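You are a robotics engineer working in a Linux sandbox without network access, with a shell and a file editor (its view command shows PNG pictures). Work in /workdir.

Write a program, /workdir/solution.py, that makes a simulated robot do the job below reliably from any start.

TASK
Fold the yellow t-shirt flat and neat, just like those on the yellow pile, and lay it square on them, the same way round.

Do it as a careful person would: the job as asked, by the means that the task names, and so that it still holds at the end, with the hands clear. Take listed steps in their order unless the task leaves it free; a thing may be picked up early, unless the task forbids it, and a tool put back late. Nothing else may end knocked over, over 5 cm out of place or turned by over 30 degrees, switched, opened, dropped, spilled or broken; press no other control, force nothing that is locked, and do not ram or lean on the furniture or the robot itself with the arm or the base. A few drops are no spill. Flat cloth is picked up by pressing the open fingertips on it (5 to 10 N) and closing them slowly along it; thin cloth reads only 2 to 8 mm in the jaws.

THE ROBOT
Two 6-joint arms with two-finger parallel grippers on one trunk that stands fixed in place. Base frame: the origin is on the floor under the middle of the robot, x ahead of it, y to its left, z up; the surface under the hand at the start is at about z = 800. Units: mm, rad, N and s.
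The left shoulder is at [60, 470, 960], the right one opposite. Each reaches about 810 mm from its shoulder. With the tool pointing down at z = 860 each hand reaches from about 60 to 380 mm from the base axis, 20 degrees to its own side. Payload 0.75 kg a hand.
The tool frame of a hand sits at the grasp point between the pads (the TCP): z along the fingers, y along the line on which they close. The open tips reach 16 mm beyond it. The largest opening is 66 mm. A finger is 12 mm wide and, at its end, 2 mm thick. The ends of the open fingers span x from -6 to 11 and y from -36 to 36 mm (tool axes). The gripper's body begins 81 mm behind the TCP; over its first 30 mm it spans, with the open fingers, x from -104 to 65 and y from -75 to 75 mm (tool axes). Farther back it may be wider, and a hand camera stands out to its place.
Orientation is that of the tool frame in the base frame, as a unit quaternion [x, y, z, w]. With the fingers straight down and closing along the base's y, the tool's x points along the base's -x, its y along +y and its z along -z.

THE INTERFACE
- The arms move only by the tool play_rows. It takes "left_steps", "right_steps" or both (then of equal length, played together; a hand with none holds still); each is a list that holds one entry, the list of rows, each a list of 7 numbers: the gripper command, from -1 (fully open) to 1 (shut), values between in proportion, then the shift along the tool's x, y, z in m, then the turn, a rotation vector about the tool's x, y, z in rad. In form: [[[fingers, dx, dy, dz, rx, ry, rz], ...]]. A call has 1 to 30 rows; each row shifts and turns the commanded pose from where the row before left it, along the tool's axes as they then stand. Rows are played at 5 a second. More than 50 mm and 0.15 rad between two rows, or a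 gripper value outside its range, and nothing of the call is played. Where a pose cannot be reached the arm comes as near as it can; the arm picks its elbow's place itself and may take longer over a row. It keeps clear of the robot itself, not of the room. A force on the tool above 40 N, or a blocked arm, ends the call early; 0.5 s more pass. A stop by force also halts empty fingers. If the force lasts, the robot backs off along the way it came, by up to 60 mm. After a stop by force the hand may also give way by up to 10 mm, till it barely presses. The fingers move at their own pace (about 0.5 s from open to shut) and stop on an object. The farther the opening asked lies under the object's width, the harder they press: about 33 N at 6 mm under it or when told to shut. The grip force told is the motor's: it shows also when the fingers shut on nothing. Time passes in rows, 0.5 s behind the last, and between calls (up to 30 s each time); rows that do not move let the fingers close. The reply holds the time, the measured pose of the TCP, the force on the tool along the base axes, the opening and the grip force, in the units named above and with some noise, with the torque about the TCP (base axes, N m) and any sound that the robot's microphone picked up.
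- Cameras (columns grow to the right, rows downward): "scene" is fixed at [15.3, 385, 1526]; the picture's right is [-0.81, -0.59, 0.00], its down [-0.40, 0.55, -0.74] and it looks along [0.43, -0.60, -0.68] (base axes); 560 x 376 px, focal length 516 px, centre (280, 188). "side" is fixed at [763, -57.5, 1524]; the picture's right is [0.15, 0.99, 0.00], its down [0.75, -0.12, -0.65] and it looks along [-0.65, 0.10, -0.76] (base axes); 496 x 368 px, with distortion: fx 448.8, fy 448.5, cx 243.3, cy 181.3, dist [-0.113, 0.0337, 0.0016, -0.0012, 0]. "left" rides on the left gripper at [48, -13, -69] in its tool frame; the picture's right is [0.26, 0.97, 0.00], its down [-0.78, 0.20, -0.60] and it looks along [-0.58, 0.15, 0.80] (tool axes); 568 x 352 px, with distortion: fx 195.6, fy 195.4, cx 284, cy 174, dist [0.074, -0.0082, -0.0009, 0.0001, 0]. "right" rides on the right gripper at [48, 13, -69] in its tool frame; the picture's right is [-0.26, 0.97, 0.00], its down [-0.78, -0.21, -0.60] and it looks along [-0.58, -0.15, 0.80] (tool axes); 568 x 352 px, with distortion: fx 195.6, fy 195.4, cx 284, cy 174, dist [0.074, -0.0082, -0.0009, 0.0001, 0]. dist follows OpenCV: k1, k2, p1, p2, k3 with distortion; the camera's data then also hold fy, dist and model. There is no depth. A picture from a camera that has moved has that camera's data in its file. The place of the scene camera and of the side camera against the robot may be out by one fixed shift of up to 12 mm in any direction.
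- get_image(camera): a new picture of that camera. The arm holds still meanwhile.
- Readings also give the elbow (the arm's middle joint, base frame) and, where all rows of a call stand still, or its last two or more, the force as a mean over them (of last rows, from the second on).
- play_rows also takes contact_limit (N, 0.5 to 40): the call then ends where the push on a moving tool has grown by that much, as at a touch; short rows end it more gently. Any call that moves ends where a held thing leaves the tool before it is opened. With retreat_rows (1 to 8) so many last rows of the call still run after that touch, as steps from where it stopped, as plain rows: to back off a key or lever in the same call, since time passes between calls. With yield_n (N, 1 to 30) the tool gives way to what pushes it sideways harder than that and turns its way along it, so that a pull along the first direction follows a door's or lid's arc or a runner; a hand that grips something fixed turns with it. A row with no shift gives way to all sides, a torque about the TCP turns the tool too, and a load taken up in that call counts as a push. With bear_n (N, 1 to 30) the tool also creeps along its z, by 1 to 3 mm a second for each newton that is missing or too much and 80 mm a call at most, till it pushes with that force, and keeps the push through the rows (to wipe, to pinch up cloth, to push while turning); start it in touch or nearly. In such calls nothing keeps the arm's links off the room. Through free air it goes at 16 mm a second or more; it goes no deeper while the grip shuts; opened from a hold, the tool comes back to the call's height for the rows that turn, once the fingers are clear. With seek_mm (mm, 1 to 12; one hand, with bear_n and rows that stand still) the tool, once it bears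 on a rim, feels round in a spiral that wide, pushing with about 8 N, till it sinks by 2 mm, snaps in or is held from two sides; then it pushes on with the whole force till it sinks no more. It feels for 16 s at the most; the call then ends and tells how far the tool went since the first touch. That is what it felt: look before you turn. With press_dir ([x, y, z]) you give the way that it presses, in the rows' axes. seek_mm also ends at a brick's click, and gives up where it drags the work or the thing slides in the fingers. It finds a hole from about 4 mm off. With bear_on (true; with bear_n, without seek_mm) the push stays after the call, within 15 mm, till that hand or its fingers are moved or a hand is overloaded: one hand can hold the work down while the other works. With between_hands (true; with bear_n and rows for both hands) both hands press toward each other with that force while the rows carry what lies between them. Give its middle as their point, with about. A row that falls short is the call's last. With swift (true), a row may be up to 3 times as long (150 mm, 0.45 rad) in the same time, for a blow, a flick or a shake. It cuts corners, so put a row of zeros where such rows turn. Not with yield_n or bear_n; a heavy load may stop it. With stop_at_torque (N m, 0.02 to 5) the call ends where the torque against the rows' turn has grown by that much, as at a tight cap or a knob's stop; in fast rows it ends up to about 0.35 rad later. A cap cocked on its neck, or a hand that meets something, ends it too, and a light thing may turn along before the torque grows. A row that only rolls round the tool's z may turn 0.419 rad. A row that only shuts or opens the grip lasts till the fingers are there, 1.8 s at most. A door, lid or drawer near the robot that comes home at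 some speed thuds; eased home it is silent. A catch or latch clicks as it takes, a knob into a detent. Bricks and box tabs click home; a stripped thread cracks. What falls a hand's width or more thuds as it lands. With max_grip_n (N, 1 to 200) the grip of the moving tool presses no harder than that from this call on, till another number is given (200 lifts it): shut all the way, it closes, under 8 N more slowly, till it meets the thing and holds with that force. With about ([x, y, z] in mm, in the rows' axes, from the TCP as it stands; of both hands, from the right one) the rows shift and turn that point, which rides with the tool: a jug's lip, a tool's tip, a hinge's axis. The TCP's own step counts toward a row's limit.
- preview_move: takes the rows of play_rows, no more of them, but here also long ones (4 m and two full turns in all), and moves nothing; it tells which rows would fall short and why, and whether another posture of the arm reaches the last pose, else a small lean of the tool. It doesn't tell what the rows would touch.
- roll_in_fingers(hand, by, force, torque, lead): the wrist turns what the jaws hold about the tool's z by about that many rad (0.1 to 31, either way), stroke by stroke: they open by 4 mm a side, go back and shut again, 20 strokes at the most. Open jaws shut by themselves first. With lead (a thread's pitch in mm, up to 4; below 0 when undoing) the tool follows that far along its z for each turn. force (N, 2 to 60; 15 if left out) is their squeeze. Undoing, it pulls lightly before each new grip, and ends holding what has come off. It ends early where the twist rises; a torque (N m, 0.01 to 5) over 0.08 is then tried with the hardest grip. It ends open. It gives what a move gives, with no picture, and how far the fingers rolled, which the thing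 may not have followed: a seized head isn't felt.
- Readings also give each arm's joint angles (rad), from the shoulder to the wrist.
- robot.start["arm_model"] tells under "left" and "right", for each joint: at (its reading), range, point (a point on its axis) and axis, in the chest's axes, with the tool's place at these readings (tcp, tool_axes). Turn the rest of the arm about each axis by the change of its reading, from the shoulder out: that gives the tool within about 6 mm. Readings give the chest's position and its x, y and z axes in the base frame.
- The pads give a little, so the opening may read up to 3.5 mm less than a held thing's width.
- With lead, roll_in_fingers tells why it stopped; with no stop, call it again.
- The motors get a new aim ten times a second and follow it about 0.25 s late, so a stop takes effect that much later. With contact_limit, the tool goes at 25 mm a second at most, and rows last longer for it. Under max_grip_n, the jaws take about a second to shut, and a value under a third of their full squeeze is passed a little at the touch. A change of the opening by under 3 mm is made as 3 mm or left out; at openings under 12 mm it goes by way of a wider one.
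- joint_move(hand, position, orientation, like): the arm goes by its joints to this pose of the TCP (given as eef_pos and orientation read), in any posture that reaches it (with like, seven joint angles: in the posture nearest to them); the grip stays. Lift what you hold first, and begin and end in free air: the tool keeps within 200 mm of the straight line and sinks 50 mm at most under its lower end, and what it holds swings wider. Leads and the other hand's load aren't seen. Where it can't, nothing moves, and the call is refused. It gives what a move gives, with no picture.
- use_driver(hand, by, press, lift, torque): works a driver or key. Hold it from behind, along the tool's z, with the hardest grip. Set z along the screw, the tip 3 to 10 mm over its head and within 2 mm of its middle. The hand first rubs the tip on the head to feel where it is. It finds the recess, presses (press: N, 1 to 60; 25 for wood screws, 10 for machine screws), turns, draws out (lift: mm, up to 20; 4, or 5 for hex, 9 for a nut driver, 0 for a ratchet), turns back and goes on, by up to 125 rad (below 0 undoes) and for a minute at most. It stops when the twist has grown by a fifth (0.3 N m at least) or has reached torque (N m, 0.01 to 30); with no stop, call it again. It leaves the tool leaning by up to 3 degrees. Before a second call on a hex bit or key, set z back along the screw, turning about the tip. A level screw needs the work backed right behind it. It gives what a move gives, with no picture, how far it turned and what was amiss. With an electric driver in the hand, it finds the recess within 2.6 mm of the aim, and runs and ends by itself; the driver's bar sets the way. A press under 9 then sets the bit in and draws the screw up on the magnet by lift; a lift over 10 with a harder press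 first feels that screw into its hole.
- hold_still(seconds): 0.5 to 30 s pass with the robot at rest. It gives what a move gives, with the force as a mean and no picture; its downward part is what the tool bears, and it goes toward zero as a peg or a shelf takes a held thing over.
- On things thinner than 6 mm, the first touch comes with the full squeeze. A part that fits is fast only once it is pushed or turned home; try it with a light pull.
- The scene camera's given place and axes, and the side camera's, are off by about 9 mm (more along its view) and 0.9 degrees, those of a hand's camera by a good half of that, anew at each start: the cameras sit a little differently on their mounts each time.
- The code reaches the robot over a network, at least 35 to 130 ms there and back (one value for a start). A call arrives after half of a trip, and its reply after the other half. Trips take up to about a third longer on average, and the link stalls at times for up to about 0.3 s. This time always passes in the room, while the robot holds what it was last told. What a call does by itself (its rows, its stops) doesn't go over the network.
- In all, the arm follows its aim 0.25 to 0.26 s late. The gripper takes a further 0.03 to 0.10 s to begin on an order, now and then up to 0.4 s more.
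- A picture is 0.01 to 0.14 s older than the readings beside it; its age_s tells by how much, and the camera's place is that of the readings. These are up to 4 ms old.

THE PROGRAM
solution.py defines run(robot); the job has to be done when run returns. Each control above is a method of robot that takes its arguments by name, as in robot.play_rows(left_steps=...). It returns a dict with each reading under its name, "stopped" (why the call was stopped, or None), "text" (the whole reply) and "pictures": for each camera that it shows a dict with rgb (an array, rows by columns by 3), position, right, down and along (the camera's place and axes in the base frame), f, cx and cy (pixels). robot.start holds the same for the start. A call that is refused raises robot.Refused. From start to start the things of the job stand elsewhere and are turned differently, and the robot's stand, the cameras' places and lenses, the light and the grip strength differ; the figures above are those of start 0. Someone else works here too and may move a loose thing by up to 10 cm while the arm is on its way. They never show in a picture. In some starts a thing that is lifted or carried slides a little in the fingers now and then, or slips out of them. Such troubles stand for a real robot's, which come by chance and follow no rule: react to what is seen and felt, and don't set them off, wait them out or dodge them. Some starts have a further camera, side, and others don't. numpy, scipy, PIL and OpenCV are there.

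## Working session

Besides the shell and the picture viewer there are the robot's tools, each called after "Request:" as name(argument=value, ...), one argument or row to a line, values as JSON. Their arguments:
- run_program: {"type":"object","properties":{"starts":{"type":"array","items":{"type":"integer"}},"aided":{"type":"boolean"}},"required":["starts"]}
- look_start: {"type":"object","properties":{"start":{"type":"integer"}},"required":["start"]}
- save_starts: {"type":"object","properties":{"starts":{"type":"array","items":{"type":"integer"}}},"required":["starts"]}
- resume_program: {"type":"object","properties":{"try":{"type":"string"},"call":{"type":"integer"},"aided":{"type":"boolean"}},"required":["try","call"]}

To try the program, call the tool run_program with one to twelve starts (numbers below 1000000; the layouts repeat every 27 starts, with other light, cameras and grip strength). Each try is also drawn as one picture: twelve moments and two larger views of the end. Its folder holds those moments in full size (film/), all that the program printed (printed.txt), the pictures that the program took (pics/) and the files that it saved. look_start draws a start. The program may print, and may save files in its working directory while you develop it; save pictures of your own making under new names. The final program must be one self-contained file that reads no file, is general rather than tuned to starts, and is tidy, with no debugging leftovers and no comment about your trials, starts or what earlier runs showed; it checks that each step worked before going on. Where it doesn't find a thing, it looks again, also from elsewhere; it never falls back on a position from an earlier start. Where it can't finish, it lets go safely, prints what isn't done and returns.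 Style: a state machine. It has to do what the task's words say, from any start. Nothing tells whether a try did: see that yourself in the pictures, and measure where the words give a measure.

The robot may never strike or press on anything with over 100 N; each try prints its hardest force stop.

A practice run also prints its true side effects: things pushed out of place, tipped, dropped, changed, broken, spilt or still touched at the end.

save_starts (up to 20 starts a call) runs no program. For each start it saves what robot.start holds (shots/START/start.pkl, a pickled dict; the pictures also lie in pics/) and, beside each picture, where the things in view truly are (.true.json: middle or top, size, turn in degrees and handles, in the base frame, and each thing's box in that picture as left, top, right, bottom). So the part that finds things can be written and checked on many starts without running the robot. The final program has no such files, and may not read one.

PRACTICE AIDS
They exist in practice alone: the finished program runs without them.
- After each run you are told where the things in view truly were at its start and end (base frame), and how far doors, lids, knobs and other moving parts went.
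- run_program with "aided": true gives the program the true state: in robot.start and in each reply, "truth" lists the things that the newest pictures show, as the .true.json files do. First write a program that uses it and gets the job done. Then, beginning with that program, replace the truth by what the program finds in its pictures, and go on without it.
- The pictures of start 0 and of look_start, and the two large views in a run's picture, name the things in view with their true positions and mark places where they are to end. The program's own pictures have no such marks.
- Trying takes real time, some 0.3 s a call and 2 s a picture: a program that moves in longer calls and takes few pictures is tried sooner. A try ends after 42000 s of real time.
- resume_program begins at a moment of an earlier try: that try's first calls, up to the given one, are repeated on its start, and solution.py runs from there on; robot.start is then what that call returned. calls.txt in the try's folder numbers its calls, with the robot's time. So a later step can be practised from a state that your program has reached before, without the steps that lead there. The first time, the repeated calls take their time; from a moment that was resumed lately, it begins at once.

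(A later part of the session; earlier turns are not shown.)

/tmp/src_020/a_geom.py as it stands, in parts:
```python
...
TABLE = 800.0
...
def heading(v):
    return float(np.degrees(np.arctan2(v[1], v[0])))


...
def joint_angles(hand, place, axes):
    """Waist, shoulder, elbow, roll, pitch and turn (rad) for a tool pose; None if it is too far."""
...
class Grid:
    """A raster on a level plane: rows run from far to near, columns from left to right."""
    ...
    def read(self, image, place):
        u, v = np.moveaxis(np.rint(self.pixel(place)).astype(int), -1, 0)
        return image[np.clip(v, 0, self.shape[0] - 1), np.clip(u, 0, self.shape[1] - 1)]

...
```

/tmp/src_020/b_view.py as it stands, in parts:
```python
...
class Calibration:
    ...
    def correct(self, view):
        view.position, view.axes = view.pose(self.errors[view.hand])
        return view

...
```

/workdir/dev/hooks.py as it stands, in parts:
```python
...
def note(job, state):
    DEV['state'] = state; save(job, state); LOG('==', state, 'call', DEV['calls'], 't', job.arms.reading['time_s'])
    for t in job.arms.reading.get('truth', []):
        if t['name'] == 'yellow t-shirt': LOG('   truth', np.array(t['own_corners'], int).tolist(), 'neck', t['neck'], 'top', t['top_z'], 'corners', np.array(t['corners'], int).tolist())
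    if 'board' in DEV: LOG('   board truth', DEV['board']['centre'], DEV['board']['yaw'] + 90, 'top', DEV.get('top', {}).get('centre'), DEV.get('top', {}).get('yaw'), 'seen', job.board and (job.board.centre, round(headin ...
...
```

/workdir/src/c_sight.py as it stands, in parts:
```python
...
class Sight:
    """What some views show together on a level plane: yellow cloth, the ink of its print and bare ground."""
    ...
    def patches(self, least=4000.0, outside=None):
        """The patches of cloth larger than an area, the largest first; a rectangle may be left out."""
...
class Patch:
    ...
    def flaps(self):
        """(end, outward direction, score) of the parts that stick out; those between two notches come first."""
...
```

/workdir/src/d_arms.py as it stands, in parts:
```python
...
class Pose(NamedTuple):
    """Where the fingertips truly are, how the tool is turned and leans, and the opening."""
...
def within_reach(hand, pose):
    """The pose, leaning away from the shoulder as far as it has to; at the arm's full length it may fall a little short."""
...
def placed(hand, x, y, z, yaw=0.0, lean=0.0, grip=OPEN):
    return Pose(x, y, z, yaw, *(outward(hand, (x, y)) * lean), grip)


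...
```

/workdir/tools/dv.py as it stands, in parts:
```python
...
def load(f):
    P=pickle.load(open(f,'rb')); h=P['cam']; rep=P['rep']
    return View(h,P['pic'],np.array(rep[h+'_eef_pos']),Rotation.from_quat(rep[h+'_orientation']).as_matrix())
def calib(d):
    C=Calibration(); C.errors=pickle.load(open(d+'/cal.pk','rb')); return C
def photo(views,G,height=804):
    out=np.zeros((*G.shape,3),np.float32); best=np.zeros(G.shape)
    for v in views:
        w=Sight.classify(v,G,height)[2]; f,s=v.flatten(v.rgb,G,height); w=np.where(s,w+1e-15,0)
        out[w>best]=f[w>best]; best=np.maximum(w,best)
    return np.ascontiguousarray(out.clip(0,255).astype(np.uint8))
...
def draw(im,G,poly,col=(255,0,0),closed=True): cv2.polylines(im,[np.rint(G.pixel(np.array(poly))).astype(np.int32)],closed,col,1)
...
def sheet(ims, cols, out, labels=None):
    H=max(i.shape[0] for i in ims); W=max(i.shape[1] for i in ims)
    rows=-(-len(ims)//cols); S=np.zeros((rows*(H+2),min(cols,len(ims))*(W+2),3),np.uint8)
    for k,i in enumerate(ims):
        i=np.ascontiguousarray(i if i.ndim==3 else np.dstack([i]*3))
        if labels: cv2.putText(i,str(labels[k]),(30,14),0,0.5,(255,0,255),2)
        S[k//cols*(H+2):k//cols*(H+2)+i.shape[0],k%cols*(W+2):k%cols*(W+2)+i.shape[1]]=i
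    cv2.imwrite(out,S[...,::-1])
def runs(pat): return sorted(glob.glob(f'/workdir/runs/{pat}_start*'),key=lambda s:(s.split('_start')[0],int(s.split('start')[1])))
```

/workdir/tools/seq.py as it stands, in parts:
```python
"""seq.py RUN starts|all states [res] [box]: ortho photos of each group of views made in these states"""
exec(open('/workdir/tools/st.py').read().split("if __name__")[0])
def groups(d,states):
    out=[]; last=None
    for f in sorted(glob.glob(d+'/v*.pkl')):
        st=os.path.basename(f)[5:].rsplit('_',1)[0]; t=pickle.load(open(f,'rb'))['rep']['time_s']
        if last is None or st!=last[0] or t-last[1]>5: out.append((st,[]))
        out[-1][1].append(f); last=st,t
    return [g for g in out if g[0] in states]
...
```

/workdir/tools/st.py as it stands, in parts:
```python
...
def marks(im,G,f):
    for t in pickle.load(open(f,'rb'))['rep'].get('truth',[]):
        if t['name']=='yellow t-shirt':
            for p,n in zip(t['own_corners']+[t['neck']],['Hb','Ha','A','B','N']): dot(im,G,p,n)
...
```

View /workdir/view/a.png

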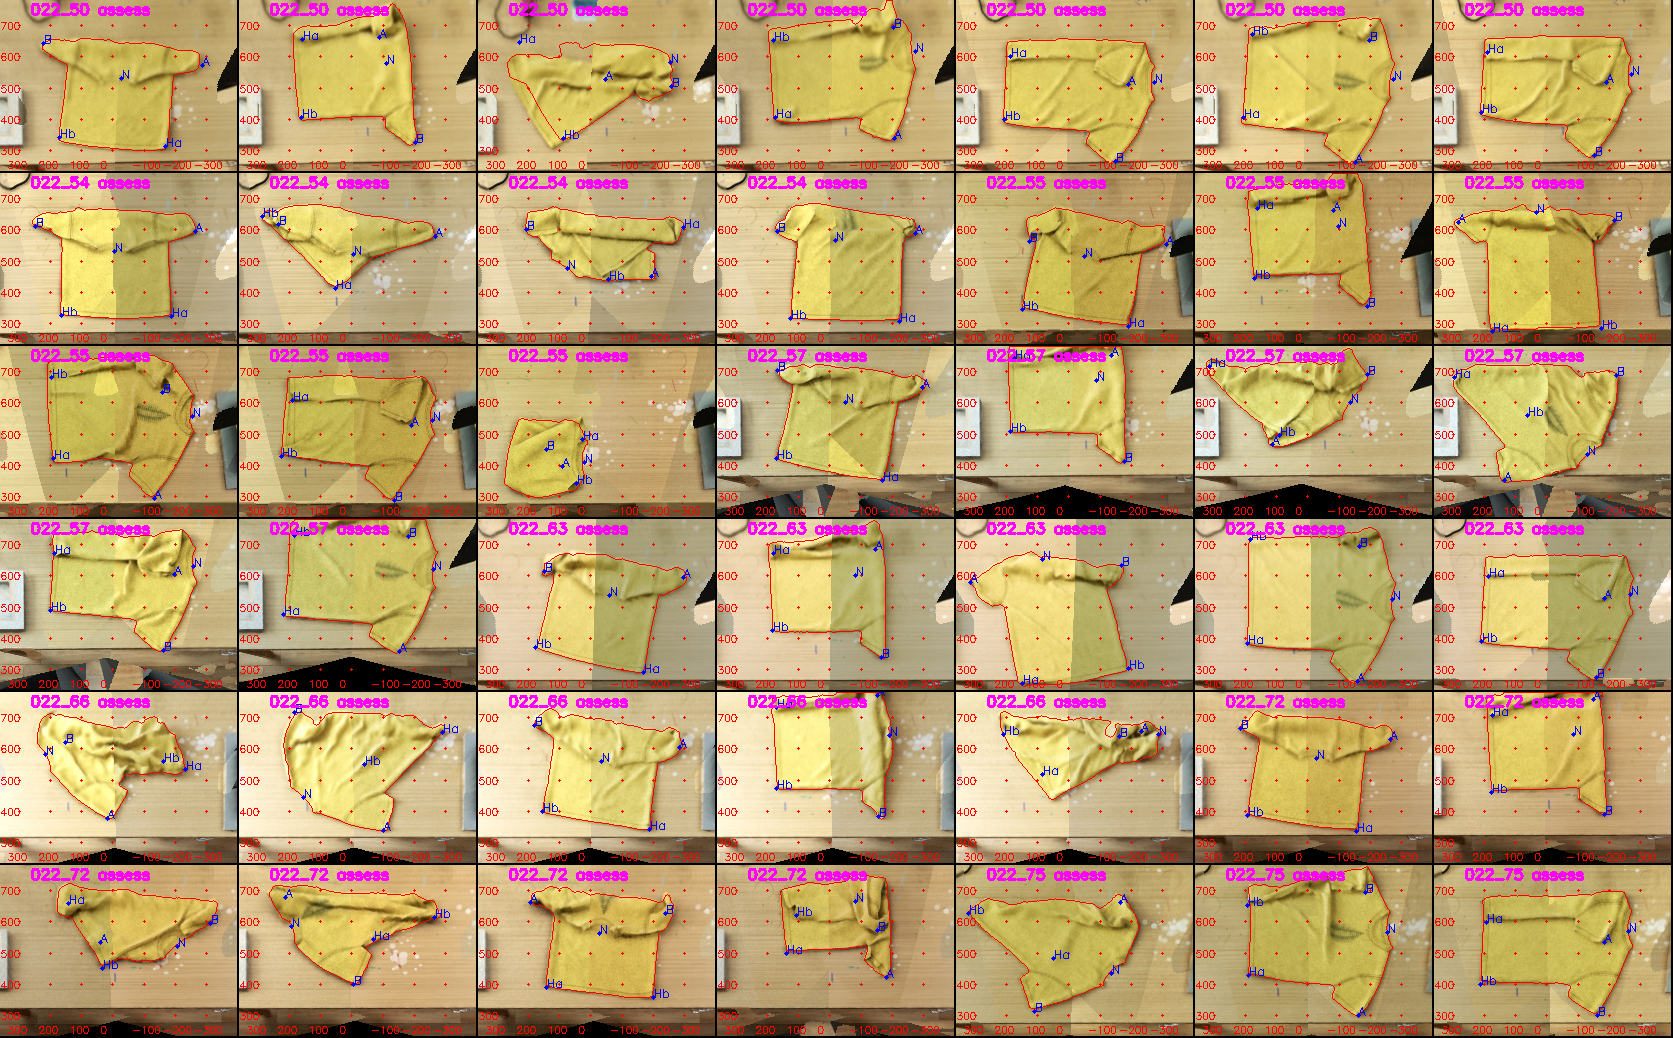

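```bash
cd /workdir; export OMP_NUM_THREADS=1; awk '/== pick_up/{c++} c==1' runs/022_start66/log.txt | cut -c1-190 | head -75; echo ....; tail -12 runs/022_start66/log.txt | cut -c1-220; echo ------; awk '/== lay_flat/{c++} c==1' runs/022_start54/log.txt | cut -c1-220 | head -28; tail -22 runs/022_start54/log.txt | cut -c1-200
```

```text
== pick_up call 18 t 11.4
   truth [[483, -2, 801], [535, -47, 801], [512, -163, 804], [478, -88, 801]] neck [479.0, -75.0, 859.0] top 892.0 corners [[409, -40, 820], [534, -179, 805], [633, -63, 810], [456, 27, 844]
   board truth [494.0, -493.0, 804.0] -1.0 top [495.0, -486.0, 840.0] -89.0 seen (array([ 492., -490.]), -2)
  #19 rows=10 t=18.5 dt=7.1 wall=94
      l [380, 330, 1100, 0, 0, 0] err=[-0.6 -1.8  4.6] F=[-2.5  0.7 -3. ] open=66.1
      r [402, -74, 1070, 0, 4, 5] err=[ 0.8 -0.8  3.6] F=[-3.3 -5.2 -2.4] open=66.1   
  #21 rows=7 t=20.5 dt=2.0 wall=104
      r [522, -149, 1070, 90, 13, 9] err=[-0.2  1.8  5.4] F=[-5.  -3.5 -3.4] open=66.1   
  #23 rows=12 t=23.5 dt=3.0 wall=112
      r [522, -39, 1070, -80, 23, 22] err=[-0.  -1.4  6.5] F=[-2.5 -3.  -0.8] open=66.1   
  #25 rows=11 t=26.6 dt=3.1 wall=126
      r [625, -69, 867, 69, 15, 39] err=[0.7 2.2 6.6] F=[ 0.2 -0.1  1.7] open=59.8   
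  #26 rows=10 t=29.7 dt=3.1 wall=251
      r [608, -65, 799, 69, 15, 39] err=[ 7.6  0.5 11.6] F=[6.5 2.8 9.3] open=5.6   
== trail call 26 t 29.7
   truth [[496, -3, 801], [544, -53, 801], [512, -168, 804], [479, -88, 801]] neck [486.0, -78.0, 856.0] top 891.0 corners [[426, -103, 801], [541, -181, 807], [631, -32, 806], [458, 28, 849
   board truth [494.0, -493.0, 804.0] -1.0 top [495.0, -486.0, 840.0] -89.0 seen (array([ 492., -490.]), -2)
  #27 rows=12 t=32.7 dt=3.0 wall=404
      r [470, 30, 1375, 30, 57, 70] err=[-2.5 -4.3  3.9] F=[-2.6 -3.7 -4.2] open=4.9   
== take_tail call 28 t 32.7
   truth [[509, -21, 1240], [423, -18, 1243], [447, 12, 1040], [534, 56, 1017]] neck [388.0, 68.0, 1036.0] top 1392.0 corners [[398, 108, 1025], [436, -23, 1252], [554, 26, 1193], [477, 158,
   board truth [494.0, -493.0, 804.0] -1.0 top [495.0, -486.0, 840.0] -89.0 seen (array([ 492., -490.]), -2)
  #29 rows=14 t=36.3 dt=3.6 wall=593
      l [360, 40, 1060, 0, 2, -3] err=[-0.4 -2.6  1.5] F=[-4.   5.8 -4.3] open=66.1
      r [470, -330, 1075, 30, 14, 5] err=[-4.2 -1.3  0.8] F=[-0.4  0.5  0.1] open=4.9   
  #32 rows=7 t=38.3 dt=2.0 wall=706
      l [480, 115, 1060, -90, 8, -6] err=[ 0.6 -0.5  4.3] F=[-4.5  3.  -1.4] open=66.1
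      r [470, -330, 1075, 30, 14, 5] err=[-4.4 -1.5  0.1] F=[-1.2  0.5  0.5] open=4.9   
== trail call 33 t 38.3
   truth [[491, -395, 925], [456, -397, 976], [388, -283, 801], [524, -235, 801]] neck [387.0, -226.0, 814.0] top 1096.0 corners [[426, -411, 966], [491, -395, 925], [525, -180, 806], [416, 
   board truth [494.0, -493.0, 804.0] -1.0 top [495.0, -486.0, 840.0] -89.0 seen (array([ 492., -490.]), -2)
  #34 rows=13 t=41.9 dt=3.6 wall=867
      l [380, 330, 1100, 0, 0, 0] err=[-0.4 -0.1  1.9] F=[ 3.  -1.7  1.1] open=66.1
      r [470, 30, 1214, 30, 37, 45] err=[-2.9 -0.2  1.8] F=[-1.5 -2.8 -2.1] open=4.9   
== take_tail call 35 t 41.9
   truth [[494, -52, 1083], [430, -30, 1091], [409, -57, 886], [524, -51, 852]] neck [401.0, -25.0, 870.0] top 1226.0 corners [[423, 54, 856], [402, -66, 897], [529, -63, 862], [512, 34, 860
   board truth [494.0, -493.0, 804.0] -1.0 top [495.0, -486.0, 840.0] -89.0 seen (array([ 492., -490.]), -2)
  #36 rows=13 t=45.2 dt=3.3 wall=997
      l [360, 40, 1060, 0, 2, -3] err=[ 0.6 -1.3  5.1] F=[-3.7  5.3 -3.1] open=66.1
      r [470, -229, 998, 30, 9, 5] err=[-2.4  0.9  3.1] F=[-0.6 -0.8 -0.8] open=4.9   
  #39 rows=7 t=47.3 dt=2.1 wall=1085
      l [480, 115, 1060, -90, 8, -6] err=[ 2.8 -1.5  5.1] F=[-4.4  3.7 -3.7] open=66.1
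      r [470, -229, 998, 30, 9, 5] err=[-2.6  0.4  2.6] F=[-0.8 -0.2  0.2] open=4.9   
  #41 rows=9 t=50.0 dt=2.7 wall=1190
      l [415, 14, 845, 26, 0, 0] err=[ 4.1 -0.6  8.7] F=[ 1.1 -1.7  0.5] open=50.0
      r [470, -229, 998, 30, 9, 5] err=[-2.9  0.1  2.2] F=[-0.7  0.1 -0.1] open=4.9   
  #42 rows=10 t=52.6 dt=2.6 wall=1294
      l [417, 7, 792, 26, 0, 0] err=[ 3.3 -1.   9.8] F=[-4.8  7.   7.7] open=3.8
      r [470, -229, 998, 30, 9, 5] err=[-3.  -0.1  1.7] F=[-0.5 -0.2  0. ] open=4.9   
== spread call 43 t 52.6
   truth [[510, -264, 844], [463, -279, 900], [398, -119, 801], [544, -62, 801]] neck [389.0, -52.0, 802.0] top 1022.0 corners [[379, -12, 802], [424, -289, 896], [511, -267, 864], [510, 11,
   board truth [494.0, -493.0, 804.0] -1.0 top [495.0, -486.0, 840.0] -89.0 seen (array([ 492., -490.]), -2)
  #44 rows=9 t=55.0 dt=2.4 wall=1386
      l [410, 232, 1190, 0, 8, -6] err=[ -5.4 -15.2  -3. ] F=[ -0.9 -14.   -3.9] open=4.2
      r [410, -232, 1190, 0, 8, 6] err=[-8.  14.2  2.3] F=[ 0.8 14.9 -2.4] open=5.2   
  #46 rows=18 t=59.4 dt=4.4 wall=1523
      l [678, 247, 928, 0, 20, -8] err=[-0.2 -1.   6.1] F=[-2.  -0.5 -1.5] open=65.5
      r [642, -247, 928, 0, 13, 5] err=[-0.8  0.7  1.6] F=[ 5.3  1.5 -0.1] open=65.8   
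== assess call 46 t 59.4
   truth [[560, -163, 806], [533, -232, 810], [378, 19, 805], [621, 151, 801]] neck [580.0, 215.0, 802.0] top 848.0 corners [[375, 9, 804], [533, -232, 810], [683, -147, 823], [620, 250, 802
   board truth [494.0, -493.0, 804.0] -1.0 top [495.0, -486.0, 840.0] -89.0 seen (array([ 492., -490.]), -2)
  #47 rows=6 t=61.3 dt=1.9 wall=1529
      l [310, 135, 1165, 0, 2, -2] err=[ 1.  -2.1 -5.5] F=[-1.2  2.8 -3.7] open=65.5
      r [310, -135, 1165, 0, 2, 2] err=[3.1 0.4 1. ] F=[-1.  -2.9 -3.7] open=65.8   
....
   board truth [494.0, -493.0, 804.0] -1.0 top [495.0, -486.0, 840.0] -89.0 seen (array([ 492., -490.]), -2)
  #186 rows=14 t=271.1 dt=4.2 wall=5444
      l [470, 330, 1075, -60, 14, -5] err=[ 38.  -72.5  85.7] F=[-2.1  0.3 -2. ] open=3.1
      r [360, -40, 1060, 0, 2, 3] err=[1.4 1.  7.1] F=[1.8 2.9 2.5] open=66.1 ['stopped in row 14 (left hand): the arm was blocked; the commanded pose is now the measured one']  stopped in row 14 (left hand): the arm was
  #188 rows=3 t=271.9 dt=0.8 wall=5456
      l [470, 330, 1075, -60, 14, -5] err=[ 38.  -72.5  85.6] F=[-1.6  0.  -1.9] open=3.1   a move fell short
  #189 rows=5 t=272.6 dt=0.7 wall=5466
      l [470, 330, 1075, -60, 14, -5] err=[ 39.7 -72.3  81.1] F=[-2.9  1.1 -4.1] open=3.1   a move fell short
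TROUBLE in take_tail
== recover call 189 t 272.6
   truth [[512, 212, 805], [447, 10, 802], [483, 208, 801], [545, 218, 1126]] neck [465.0, 316.0, 982.0] top 1178.0 corners [[422, 11, 805], [468, 19, 802], [546, 274, 1065], [469, 345, 930]]
   board truth [494.0, -493.0, 804.0] -1.0 top [495.0, -486.0, 840.0] -89.0 seen (array([ 492., -490.]), -2)
------
== lay_flat call 48 t 62.3
   truth [[326, 165, 807], [321, -187, 810], [593, -265, 814], [609, 248, 810]] neck [532.0, -5.0, 806.0] top 827.0 corners [[326, 165, 807], [321, -187, 810], [648, -244, 802], [643, 243, 802]]
   board truth [476.0, -585.0, 804.0] 14.0 top [475.0, -578.0, 840.0] -75.0 seen (array([ 484., -582.]), 14)
  #49 rows=7 t=66.1 dt=3.8 wall=1207
      l [340, -179, 852, -40, 32, -27] err=[ 1.5 -2.1  5. ] F=[ 0.3 -1.2  0.9] open=50.0
      r [620, -258, 846, -2, 6, 0] err=[-0.3  3.8  4.4] F=[ 2.2 -0.2  1.4] open=49.5   
  #50 rows=10 t=68.8 dt=2.7 wall=1281
      l [345, -169, 799, -40, 32, -27] err=[-0.1 -6.6  9.4] F=[ 2.  -8.   8.2] open=3.1
      r [617, -250, 793, -2, 6, 0] err=[ 2.3  1.  10.5] F=[-6.7 -2.7  7.4] open=3.4   
  #51 rows=12 t=72.0 dt=3.2 wall=1376
      l [314, 198, 1300, -130, 28, -9] err=[-1.   1.6  0. ] F=[-2.1  2.5 -6.9] open=2.9
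      r [314, -158, 1325, -92, 35, 19] err=[-0.8  1.4  4.8] F=[-0.1 -1.4 -3.5] open=3.2   
  #53 rows=9 t=74.2 dt=2.2 wall=1433
      l [229, 196, 950, -130, 20, 0] err=[ -2.3  -0.1 166.2] F=[ 0.5 -3.4  1.9] open=2.9
      r [229, -156, 1005, -92, 35, 28] err=[  0.3   1.2 160.4] F=[0.6 2.8 1.4] open=3.2   a move fell short
  #55 rows=9 t=75.2 dt=1.0 wall=1458
      l [229, 196, 950, -130, 20, 0] err=[ -0.5   2.7 167.1] F=[ 0.  -1.9 -0.3] open=2.9
      r [229, -156, 1005, -92, 35, 28] err=[  0.5   1.  159.7] F=[1.9 2.5 2.1] open=3.2   a move fell short
  #57 rows=17 t=76.2 dt=1.0 wall=1480
      l [229, 196, 950, -130, 20, 0] err=[ -0.5   2.1 170.1] F=[ 0.3  0.3 -1.4] open=2.9
      r [229, -156, 1005, -92, 35, 28] err=[  1.1   0.7 161.3] F=[1.6 3.8 1.3] open=3.2   a move fell short
TROUBLE in lay_flat
== recover call 58 t 76.2
   truth [[202, 248, 815], [228, 204, 1129], [212, -156, 1184], [248, -84, 669]] neck [228.0, -199.0, 922.0] top 1186.0 corners [[191, 246, 814], [224, -220, 979], [254, -199, 871], [210, 247, 847]]
   board truth [476.0, -585.0, 804.0] 14.0 top [475.0, -578.0, 840.0] -75.0 seen (array([ 484., -582.]), 14)
  #59 rows=13 t=79.8 dt=3.6 wall=1562
      l [330, 420, 1130, 0, 0, 0] err=[-0.7  3.7  3. ] F=[-3.4 -0.1 -2.3] open=66.1
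      r [230, -156, 1250, -88, 41, 41] err=[ 3.3 -8.3 -1.5] F=[-0.5 -2.7 -4.5] open=3.2   
  #164 rows=10 t=241.1 dt=2.6 wall=4775
      l [323, -202, 799, -71, 14, -40] err=[ 1.7 -4.6 15.2] F=[ 1.  -1.2  0.8] open=0.0
      r [609, -260, 792, 10, 0, 0] err=[-1.4  6.7 12.3] F=[-9.  -3.1 11.2] open=7.7   
  #165 rows=3 t=242.4 dt=1.3 wall=4811
      l [313, -207, 852, -61, 20, -37] err=[ 4.8 -3.  20. ] F=[-1.   4.  -1.7] open=60.1
      r [609, -260, 792, 10, 0, 0] err=[-1.3  6.7 12.3] F=[-7.6 -2.1 12.3] open=7.7   
  #166 rows=10 t=245.1 dt=2.7 wall=4887
      l [325, -197, 799, -61, 20, -37] err=[ 0.4 -3.8 10.3] F=[ 0.2 -2.1  1.2] open=1.3
      r [609, -260, 792, 10, 0, 0] err=[-1.1  6.9 12.3] F=[-6.6 -2.6 10.9] open=7.7   
  #167 rows=2 t=246.2 dt=1.1 wall=4920
      l [311, -202, 852, -61, 20, -37] err=[ 3.2 -2.4 19.6] F=[ 1.1 -2.3 -0.5] open=66.1
      r [609, -260, 792, 10, 0, 0] err=[-1.   6.9 12.3] F=[-6.6 -1.8 11.2] open=7.7   
  #168 rows=10 t=248.9 dt=2.7 wall=5002
      l [326, -190, 799, -61, 20, -37] err=[-0.7 -5.   9.5] F=[ 0.8 -3.8  3.1] open=2.0
      r [609, -260, 792, 10, 0, 0] err=[-0.8  7.  12.2] F=[-4.5 -1.  12.5] open=7.7   
  #169 rows=12 t=252.3 dt=3.4 wall=5092
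      l [314, 198, 1300, -150, 28, -9] err=[-2.7 -0.9  9.4] F=[-1.  -3.7 -0.6] open=1.4
      r [314, -158, 1325, -79, 35, 19] err=[-9.3  6.8 -6. ] F=[-2.7  0.1 -7.5] open=6.7   
TROUBLE in lay_flat
== recover call 170 t 252.3
   truth [[301, 175, 996], [315, 181, 1296], [298, -136, 1318], [343, -69, 870]] neck [312.0, -173.0, 1072.0] top 1348.0 corners [[322, 203, 1316], [283, -168, 1341], [358, -204, 1022], [322, 203, 131
   board truth [476.0, -585.0, 804.0] 14.0 top [475.0, -578.0, 840.0] -75.0 seen (array([ 484., -582.]), 14)
```

```bash
cd /workdir; export OMP_NUM_THREADS=1; python3 tools/seq.py 022 57,50,66,72,75,54,55,63 pick_up,take_tail 4 "(230,780,-400,360)"
```

```text
(no output)
```

View /workdir/view/a.png

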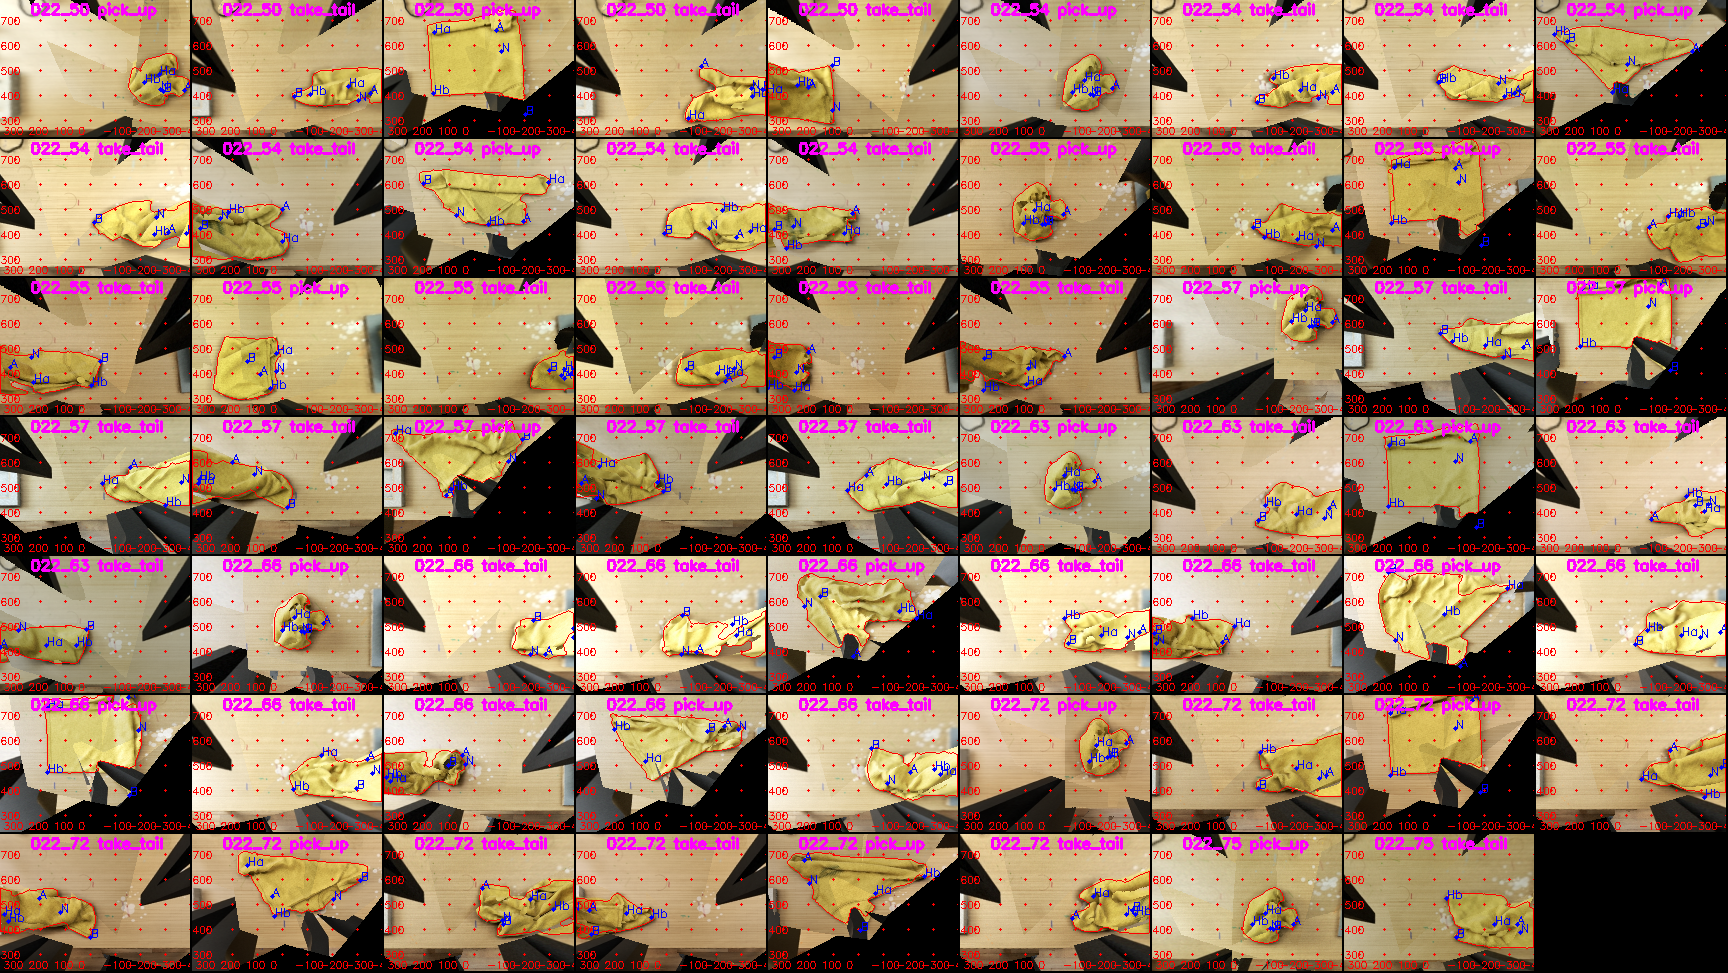

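```bash
cd /workdir; export OMP_NUM_THREADS=1; tail -8 runs/022_start66/calls.txt | cut -c1-400; ls runs/022_start66/pics | tail -5; tail -32 runs/022_start66/log.txt | head -22| cut -c1-200; python3 - <<'E'
import pickle,glob
for f in sorted(glob.glob('/workdir/runs/022_start66/v*.pkl'))[-12:]:
    r=pickle.load(open(f,'rb'))['rep']; print(f[-25:],r['time_s'],r['left_joint angles'],r['right_joint angles'])
E
grep -h "blocked\|fell short" runs/02[12]_start*/log.txt | cut -c1-60,100-200 | head -30
```

```text
182 260.1 s play_rows
183 260.1 s get_image
184 266.9 s play_rows
185 267.0 s get_image
186 271.1 s play_rows
187 271.1 s get_image
188 271.9 s play_rows
189 272.6 s play_rows
214_side.png
217_side.json
217_side.png
219_side.json
219_side.png
  #176 rows=14 t=253.3 dt=3.5 wall=5159
      l [360, 40, 1060, 0, 2, -3] err=[-2.8  2.8  4.6] F=[-4.3  5.6 -4. ] open=65.5
      r [470, -330, 1075, -100, 14, 5] err=[-0.3  0.6  0.5] F=[-0.2 -0.4  0.4] open=2.4   
  #179 rows=7 t=255.5 dt=2.2 wall=5195
      l [480, 115, 1060, -90, 8, -6] err=[-1.  -0.1  3.3] F=[-5.3  4.5 -3.5] open=65.5
      r [470, -330, 1075, -100, 14, 5] err=[-0.5  0.4 -0. ] F=[-1.3  0.  -0.4] open=2.4   
  #181 rows=6 t=257.5 dt=2.0 wall=5221
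      l [504, -44, 851, -12, 35, -8] err=[ 2.8 -1.4  3.6] F=[ 0.  -1.   1.1] open=49.7
      r [470, -330, 1075, -100, 14, 5] err=[-0.8  0.2 -0.5] F=[-1.2  0.1  0.4] open=2.4   
  #182 rows=10 t=260.1 dt=2.6 wall=5264
      l [499, -51, 798, -12, 35, -8] err=[1.7 0.9 7.4] F=[-3.6  8.1  3.9] open=3.5
      r [470, -330, 1075, -100, 14, 5] err=[-0.8  0.  -1. ] F=[-0.6 -0.5  0.4] open=2.4   
== trail call 183 t 260.1
   truth [[486, -305, 825], [463, -330, 1017], [471, -207, 801], [562, -27, 809]] neck [426.0, -115.0, 802.0] top 1095.0 corners [[387, -272, 850], [475, -344, 1049], [572, -31, 808], [433, -37, 810]]
   board truth [494.0, -493.0, 804.0] -1.0 top [495.0, -486.0, 840.0] -89.0 seen (array([ 492., -490.]), -2)
  #184 rows=28 t=266.9 dt=6.8 wall=5389
      l [470, -30, 1375, -60, 57, -70] err=[-0.5 -1.5  5.6] F=[ 1.8 -1.7  3.7] open=3.1
      r [380, -330, 1100, 0, 0, 0] err=[ 0.3  0.3 -0.5] F=[2.5 2.2 1.2] open=66.1   
== take_tail call 185 t 266.9
   truth [[518, -50, 998], [454, -142, 867], [470, -13, 928], [509, 5, 1389]] neck [513.0, 24.0, 1185.0] top 1399.0 corners [[391, 10, 1016], [446, -157, 876], [545, -108, 955], [549, 24, 1137]]
   board truth [494.0, -493.0, 804.0] -1.0 top [495.0, -486.0, 840.0] -89.0 seen (array([ 492., -490.]), -2)
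  #186 rows=14 t=271.1 dt=4.2 wall=5444
66/v042_pick_up_right.pkl 184.2 [0.422, -0.026, 0.0, 1.408, -0.031, 1.751, 0.438] [0.796, 0.737, 0.0, 0.579, -0.066, 0.967, 2.086]
6/v043_take_tail_left.pkl 196.0 [0.972, 0.66, 0.0, 0.494, -0.04, 1.906, 0.972] [0.349, 0.061, 0.0, 1.401, -0.061, 1.398, -0.274]
6/v044_take_tail_left.pkl 198.0 [0.716, 0.684, 0.0, 0.464, -0.04, 1.803, -0.841] [0.349, 0.061, 0.0, 1.407, -0.061, 1.4, -0.276]
/v045_take_tail_right.pkl 212.0 [0.333, 0.059, 0.0, 1.415, -0.024, 1.393, -0.527] [0.991, 0.7, 0.0, 0.428, -0.075, 1.923, 0.885]
/v046_take_tail_right.pkl 214.1 [0.333, 0.059, 0.0, 1.417, -0.024, 1.393, -0.527] [0.728, 0.709, 0.0, 0.424, -0.07, 1.81, -0.941]
rt66/v047_assess_left.pkl 231.4 [0.949, 0.318, 0.0, 0.688, -0.045, 2.07, 0.949] [0.956, 0.3, 0.0, 0.735, -0.077, 2.035, 0.848]
t66/v048_assess_right.pkl 231.4 [0.949, 0.318, 0.0, 0.688, -0.045, 2.07, 0.949] [0.956, 0.3, 0.0, 0.735, -0.077, 2.035, 0.848]
66/v049_pick_up_right.pkl 234.0 [0.422, -0.024, 0.0, 1.405, -0.033, 1.752, 0.438] [0.829, 0.668, 0.0, 0.56, -0.065, 1.372, 0.73]
66/v050_pick_up_right.pkl 236.1 [0.422, -0.026, 0.0, 1.405, -0.033, 1.751, 0.438] [0.672, 0.7, 0.0, 0.499, -0.066, 1.403, -0.995]
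66/v051_pick_up_right.pkl 239.1 [0.422, -0.026, 0.0, 1.407, -0.033, 1.751, 0.438] [0.798, 0.764, 0.0, 0.524, -0.065, 0.997, 2.086]
6/v052_take_tail_left.pkl 253.3 [0.974, 0.637, 0.0, 0.536, -0.038, 1.888, 0.983] [0.347, 0.058, 0.0, 1.422, -0.058, 1.381, 1.981]
6/v053_take_tail_left.pkl 255.5 [0.716, 0.679, 0.0, 0.473, -0.042, 1.801, -0.846] [0.347, 0.058, 0.0, 1.424, -0.058, 1.382, 1.981]
      r [723, -180, 978, 103, 46, 7] err=[ 1.5  4.5 -1.4] F= row 5 (left hand): the arm was blocked; the commanded pose is now the measured one']  stopped in row
      r [229, -156, 1005, -92, 35, 28] err=[  0.3   1.2 160.ll short
      r [229, -156, 1005, -92, 35, 28] err=[  0.5   1.  159.ll short
      r [229, -156, 1005, -92, 35, 28] err=[  1.1   0.7 161.ll short
      r [797, -180, 978, 109, 69, 16] err=[-2.3 -3.   1.4] Fn row 6 (left hand): the arm was blocked; the commanded pose is now the measured one']  stopped in ro
      r [360, -40, 1060, 0, 2, 3] err=[1.4 1.  7.1] F=[1.8 2left hand): the arm was blocked; the commanded pose is now the measured one']  stopped in row 14 (lef
      l [470, 330, 1075, -60, 14, -5] err=[ 38.  -72.5  85.6fell short
      l [470, 330, 1075, -60, 14, -5] err=[ 39.7 -72.3  81.1fell short
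```

```bash
cd /workdir; export OMP_NUM_THREADS=1; cat > tools/fl.py <<'E'
"""fl.py RUNS: flaps of the first heap"""
exec(open('/workdir/tools/seq.py').read().split("if __name__")[0])
ims=[];lab=[]
for R in sys.argv[1].split(','):
  for d in runs(R):
    C=calib(d); g=groups(d,['pick_up'])
    if not g: continue
    F=g[0][1]; V=[C.correct(load(f)) for f in F]
    t=[t for t in pickle.load(open(F[-1],'rb'))['rep']['truth'] if t['name']=='yellow t-shirt'][0]; c=t['centre']
    G=Grid(c[0]-170,c[0]+170,c[1]-170,c[1]+170,2.0); P=Sight(V,G).patches()[0]; fl=P.flaps()
    G2=Grid(c[0]-170,c[0]+170,c[1]-170,c[1]+170,1.15); im=photo(V,G2); draw(im,G2,P.outline); marks(im,G2,F[-1])
    for e,w,s in fl[:4]: dot(im,G2,e,str(round(s)),(255,0,255))
    print(d[-12:],[(round(s),round(np.linalg.norm(e-np.array(t['own_corners'][2][:2])))) for e,w,s in fl[:4]], round(heading(np.array(t['own_corners'][2][:2])-P.centre)))
    ims.append(im); lab.append(d.split('/')[-1].replace('start',''))
sheet(ims,6,'/workdir/view/a.png',lab)
E
python3 tools/fl.py 021,022
```

```text
Traceback (most recent call last):
  File "/workdir/tools/fl.py", line 2, in <module>
    exec(open('/workdir/tools/seq.py').read().split("if __name__")[0])
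    ~~~~^^^^^^^^^^^^^^^^^^^^^^^^^^^^^^^^^^^^^^^^^^^^^^^^^^^^^^^^^^^^^^
  File "<string>", line 2
    exec(open('/workdir/tools/st.py').read().split("
                                                   ^
SyntaxError: unterminated string literal (detected at line 2)
```

View /workdir/view/a.png

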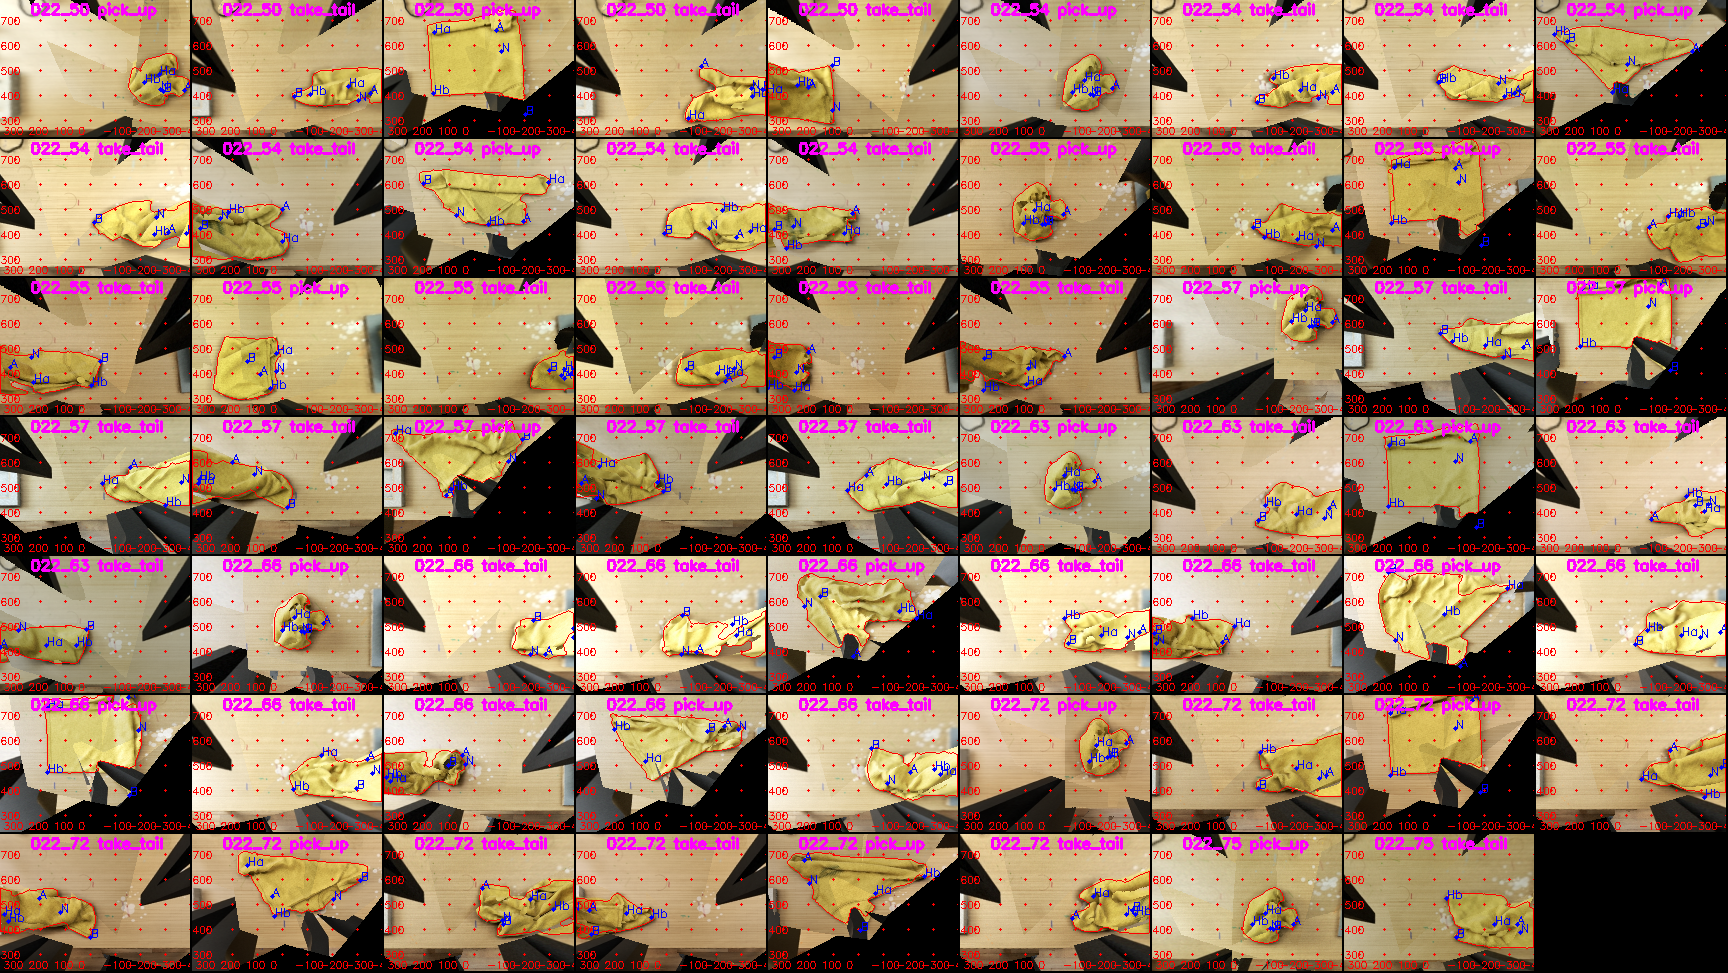

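```bash
cd /workdir; export OMP_NUM_THREADS=1; sed -i "s|^exec(open('/workdir/tools/seq.py').read().split(\"if __name__\")\[0\])|exec(open('/workdir/tools/seq.py').read().rsplit('if __name__',1)[0])|" tools/fl.py; python3 tools/fl.py 021,022; python3 - <<'E'
exec(open('/workdir/tools/dv.py').read())
np.set_printoptions(precision=2)
for edge in (270,320):
  x=edge+150; hand='left'
  P=[placed(hand,x,60,1180,-60,30,0)]+[within_reach(hand,placed(hand,x,a-30,TABLE+h,-60,l,0)) for a,h,l in ((0, 575, 80), (90, 520, 65), (230, 400, 40), (360, 275, 15))]
  for a,b in zip(P,P[1:]):
    for s in (0,.33,.66):
        p=within_reach(hand,Pose(*(np.array(a)*(1-s)+np.array(b)*s))); print(np.round(p[:6]),joint_angles(hand,*p.frame))
  print()
E
```

```text
/022_start50 [(102, 21), (47, 168), (13, 145), (12, 223)] -111
/022_start54 [(96, 29), (31, 154), (14, 206), (13, 137)] -100
/022_start55 [(140, 27), (34, 90), (19, 158), (14, 173)] -94
/022_start57 [(160, 20), (22, 150), (17, 136), (14, 209)] -105
/022_start63 [(140, 22), (32, 144), (17, 142), (12, 207)] -90
/022_start66 [(150, 15), (144, 148), (26, 148), (19, 194)] -90
/022_start72 [(102, 27), (35, 146), (17, 133), (14, 199)] -78
/022_start75 [(144, 16), (29, 156), (18, 160), (14, 98)] -104
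[ 420.   60. 1180.  -60.   20.  -23.] [-0.85  0.46  0.53 -0.    1.63  0.2 ]
[ 420.   30. 1244.  -60.   29.  -37.] [-0.88  0.38  0.57 -0.02  1.37  0.17]
[ 420.    1. 1309.  -60.   38.  -52.] [-0.91  0.34  0.59 -0.02  1.09  0.14]
[ 420.  -30. 1375.  -60.   48.  -67.] [-0.95  0.4   0.48  0.    0.83  0.1 ]
[ 420.   -0. 1357.  -60.   46.  -61.] [-0.92  0.28  0.67 -0.    0.86  0.13]
[ 420.   29. 1339.  -60.   45.  -55.] [-0.88  0.19  0.79 -0.    0.93  0.16]
[ 420.   60. 1320.  -60.   43.  -49.] [-0.85  0.13  0.88 -0.    1.    0.2 ]
[ 420.  106. 1280.  -60.   39.  -41.] [-0.78  0.02  1.06 -0.02  1.07  0.26]
[ 420.  152. 1241.  -60.   36.  -32.] [-0.72 -0.05  1.2  -0.02  1.15  0.33]
[ 420.  200. 1200.  -60.   32.  -24.] [-0.64 -0.1   1.33  0.    1.22  0.4 ]
[ 420.  243. 1159.  -60.   26.  -18.] [-0.55 -0.12  1.43 -0.03  1.28  0.5 ]
[ 420.  286. 1118.  -60.   20.  -12.] [-0.46 -0.12  1.52 -0.03  1.34  0.59]

[ 470.   60. 1180.  -60.   25.  -25.] [-0.79  0.53  0.46 -0.    1.53  0.26]
[ 470.   30. 1244.  -60.   34.  -39.] [-0.81  0.48  0.45 -0.03  1.31  0.23]
[ 470.    1. 1309.  -60.   45.  -53.] [-0.84  0.42  0.53 -0.03  0.98  0.2 ]
[ 470.  -30. 1375.  -60.   57.  -70.] [-0.88  0.45  0.52 -0.    0.6   0.16]
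[ 470.   -0. 1357.  -60.   53.  -62.] [-0.85  0.36  0.61 -0.01  0.74  0.2 ]
[ 470.   29. 1339.  -60.   50.  -54.] [-0.82  0.32  0.63 -0.01  0.91  0.23]
[ 470.   60. 1320.  -60.   46.  -46.] [-0.79  0.3   0.62 -0.    1.09  0.26]
[ 470.  106. 1280.  -60.   42.  -38.] [-0.72  0.17  0.86 -0.02  1.12  0.33]
[ 470.  152. 1241.  -60.   38.  -30.] [-0.65  0.1   1.02 -0.02  1.18  0.39]
[ 470.  200. 1200.  -60.   33.  -22.] [-0.58  0.04  1.16 -0.    1.24  0.46]
[ 470.  243. 1159.  -60.   27.  -16.] [-0.49  0.03  1.26 -0.03  1.3   0.55]
[ 470.  286. 1118.  -60.   21.  -11.] [-0.41  0.03  1.34 -0.03  1.36  0.64]
```

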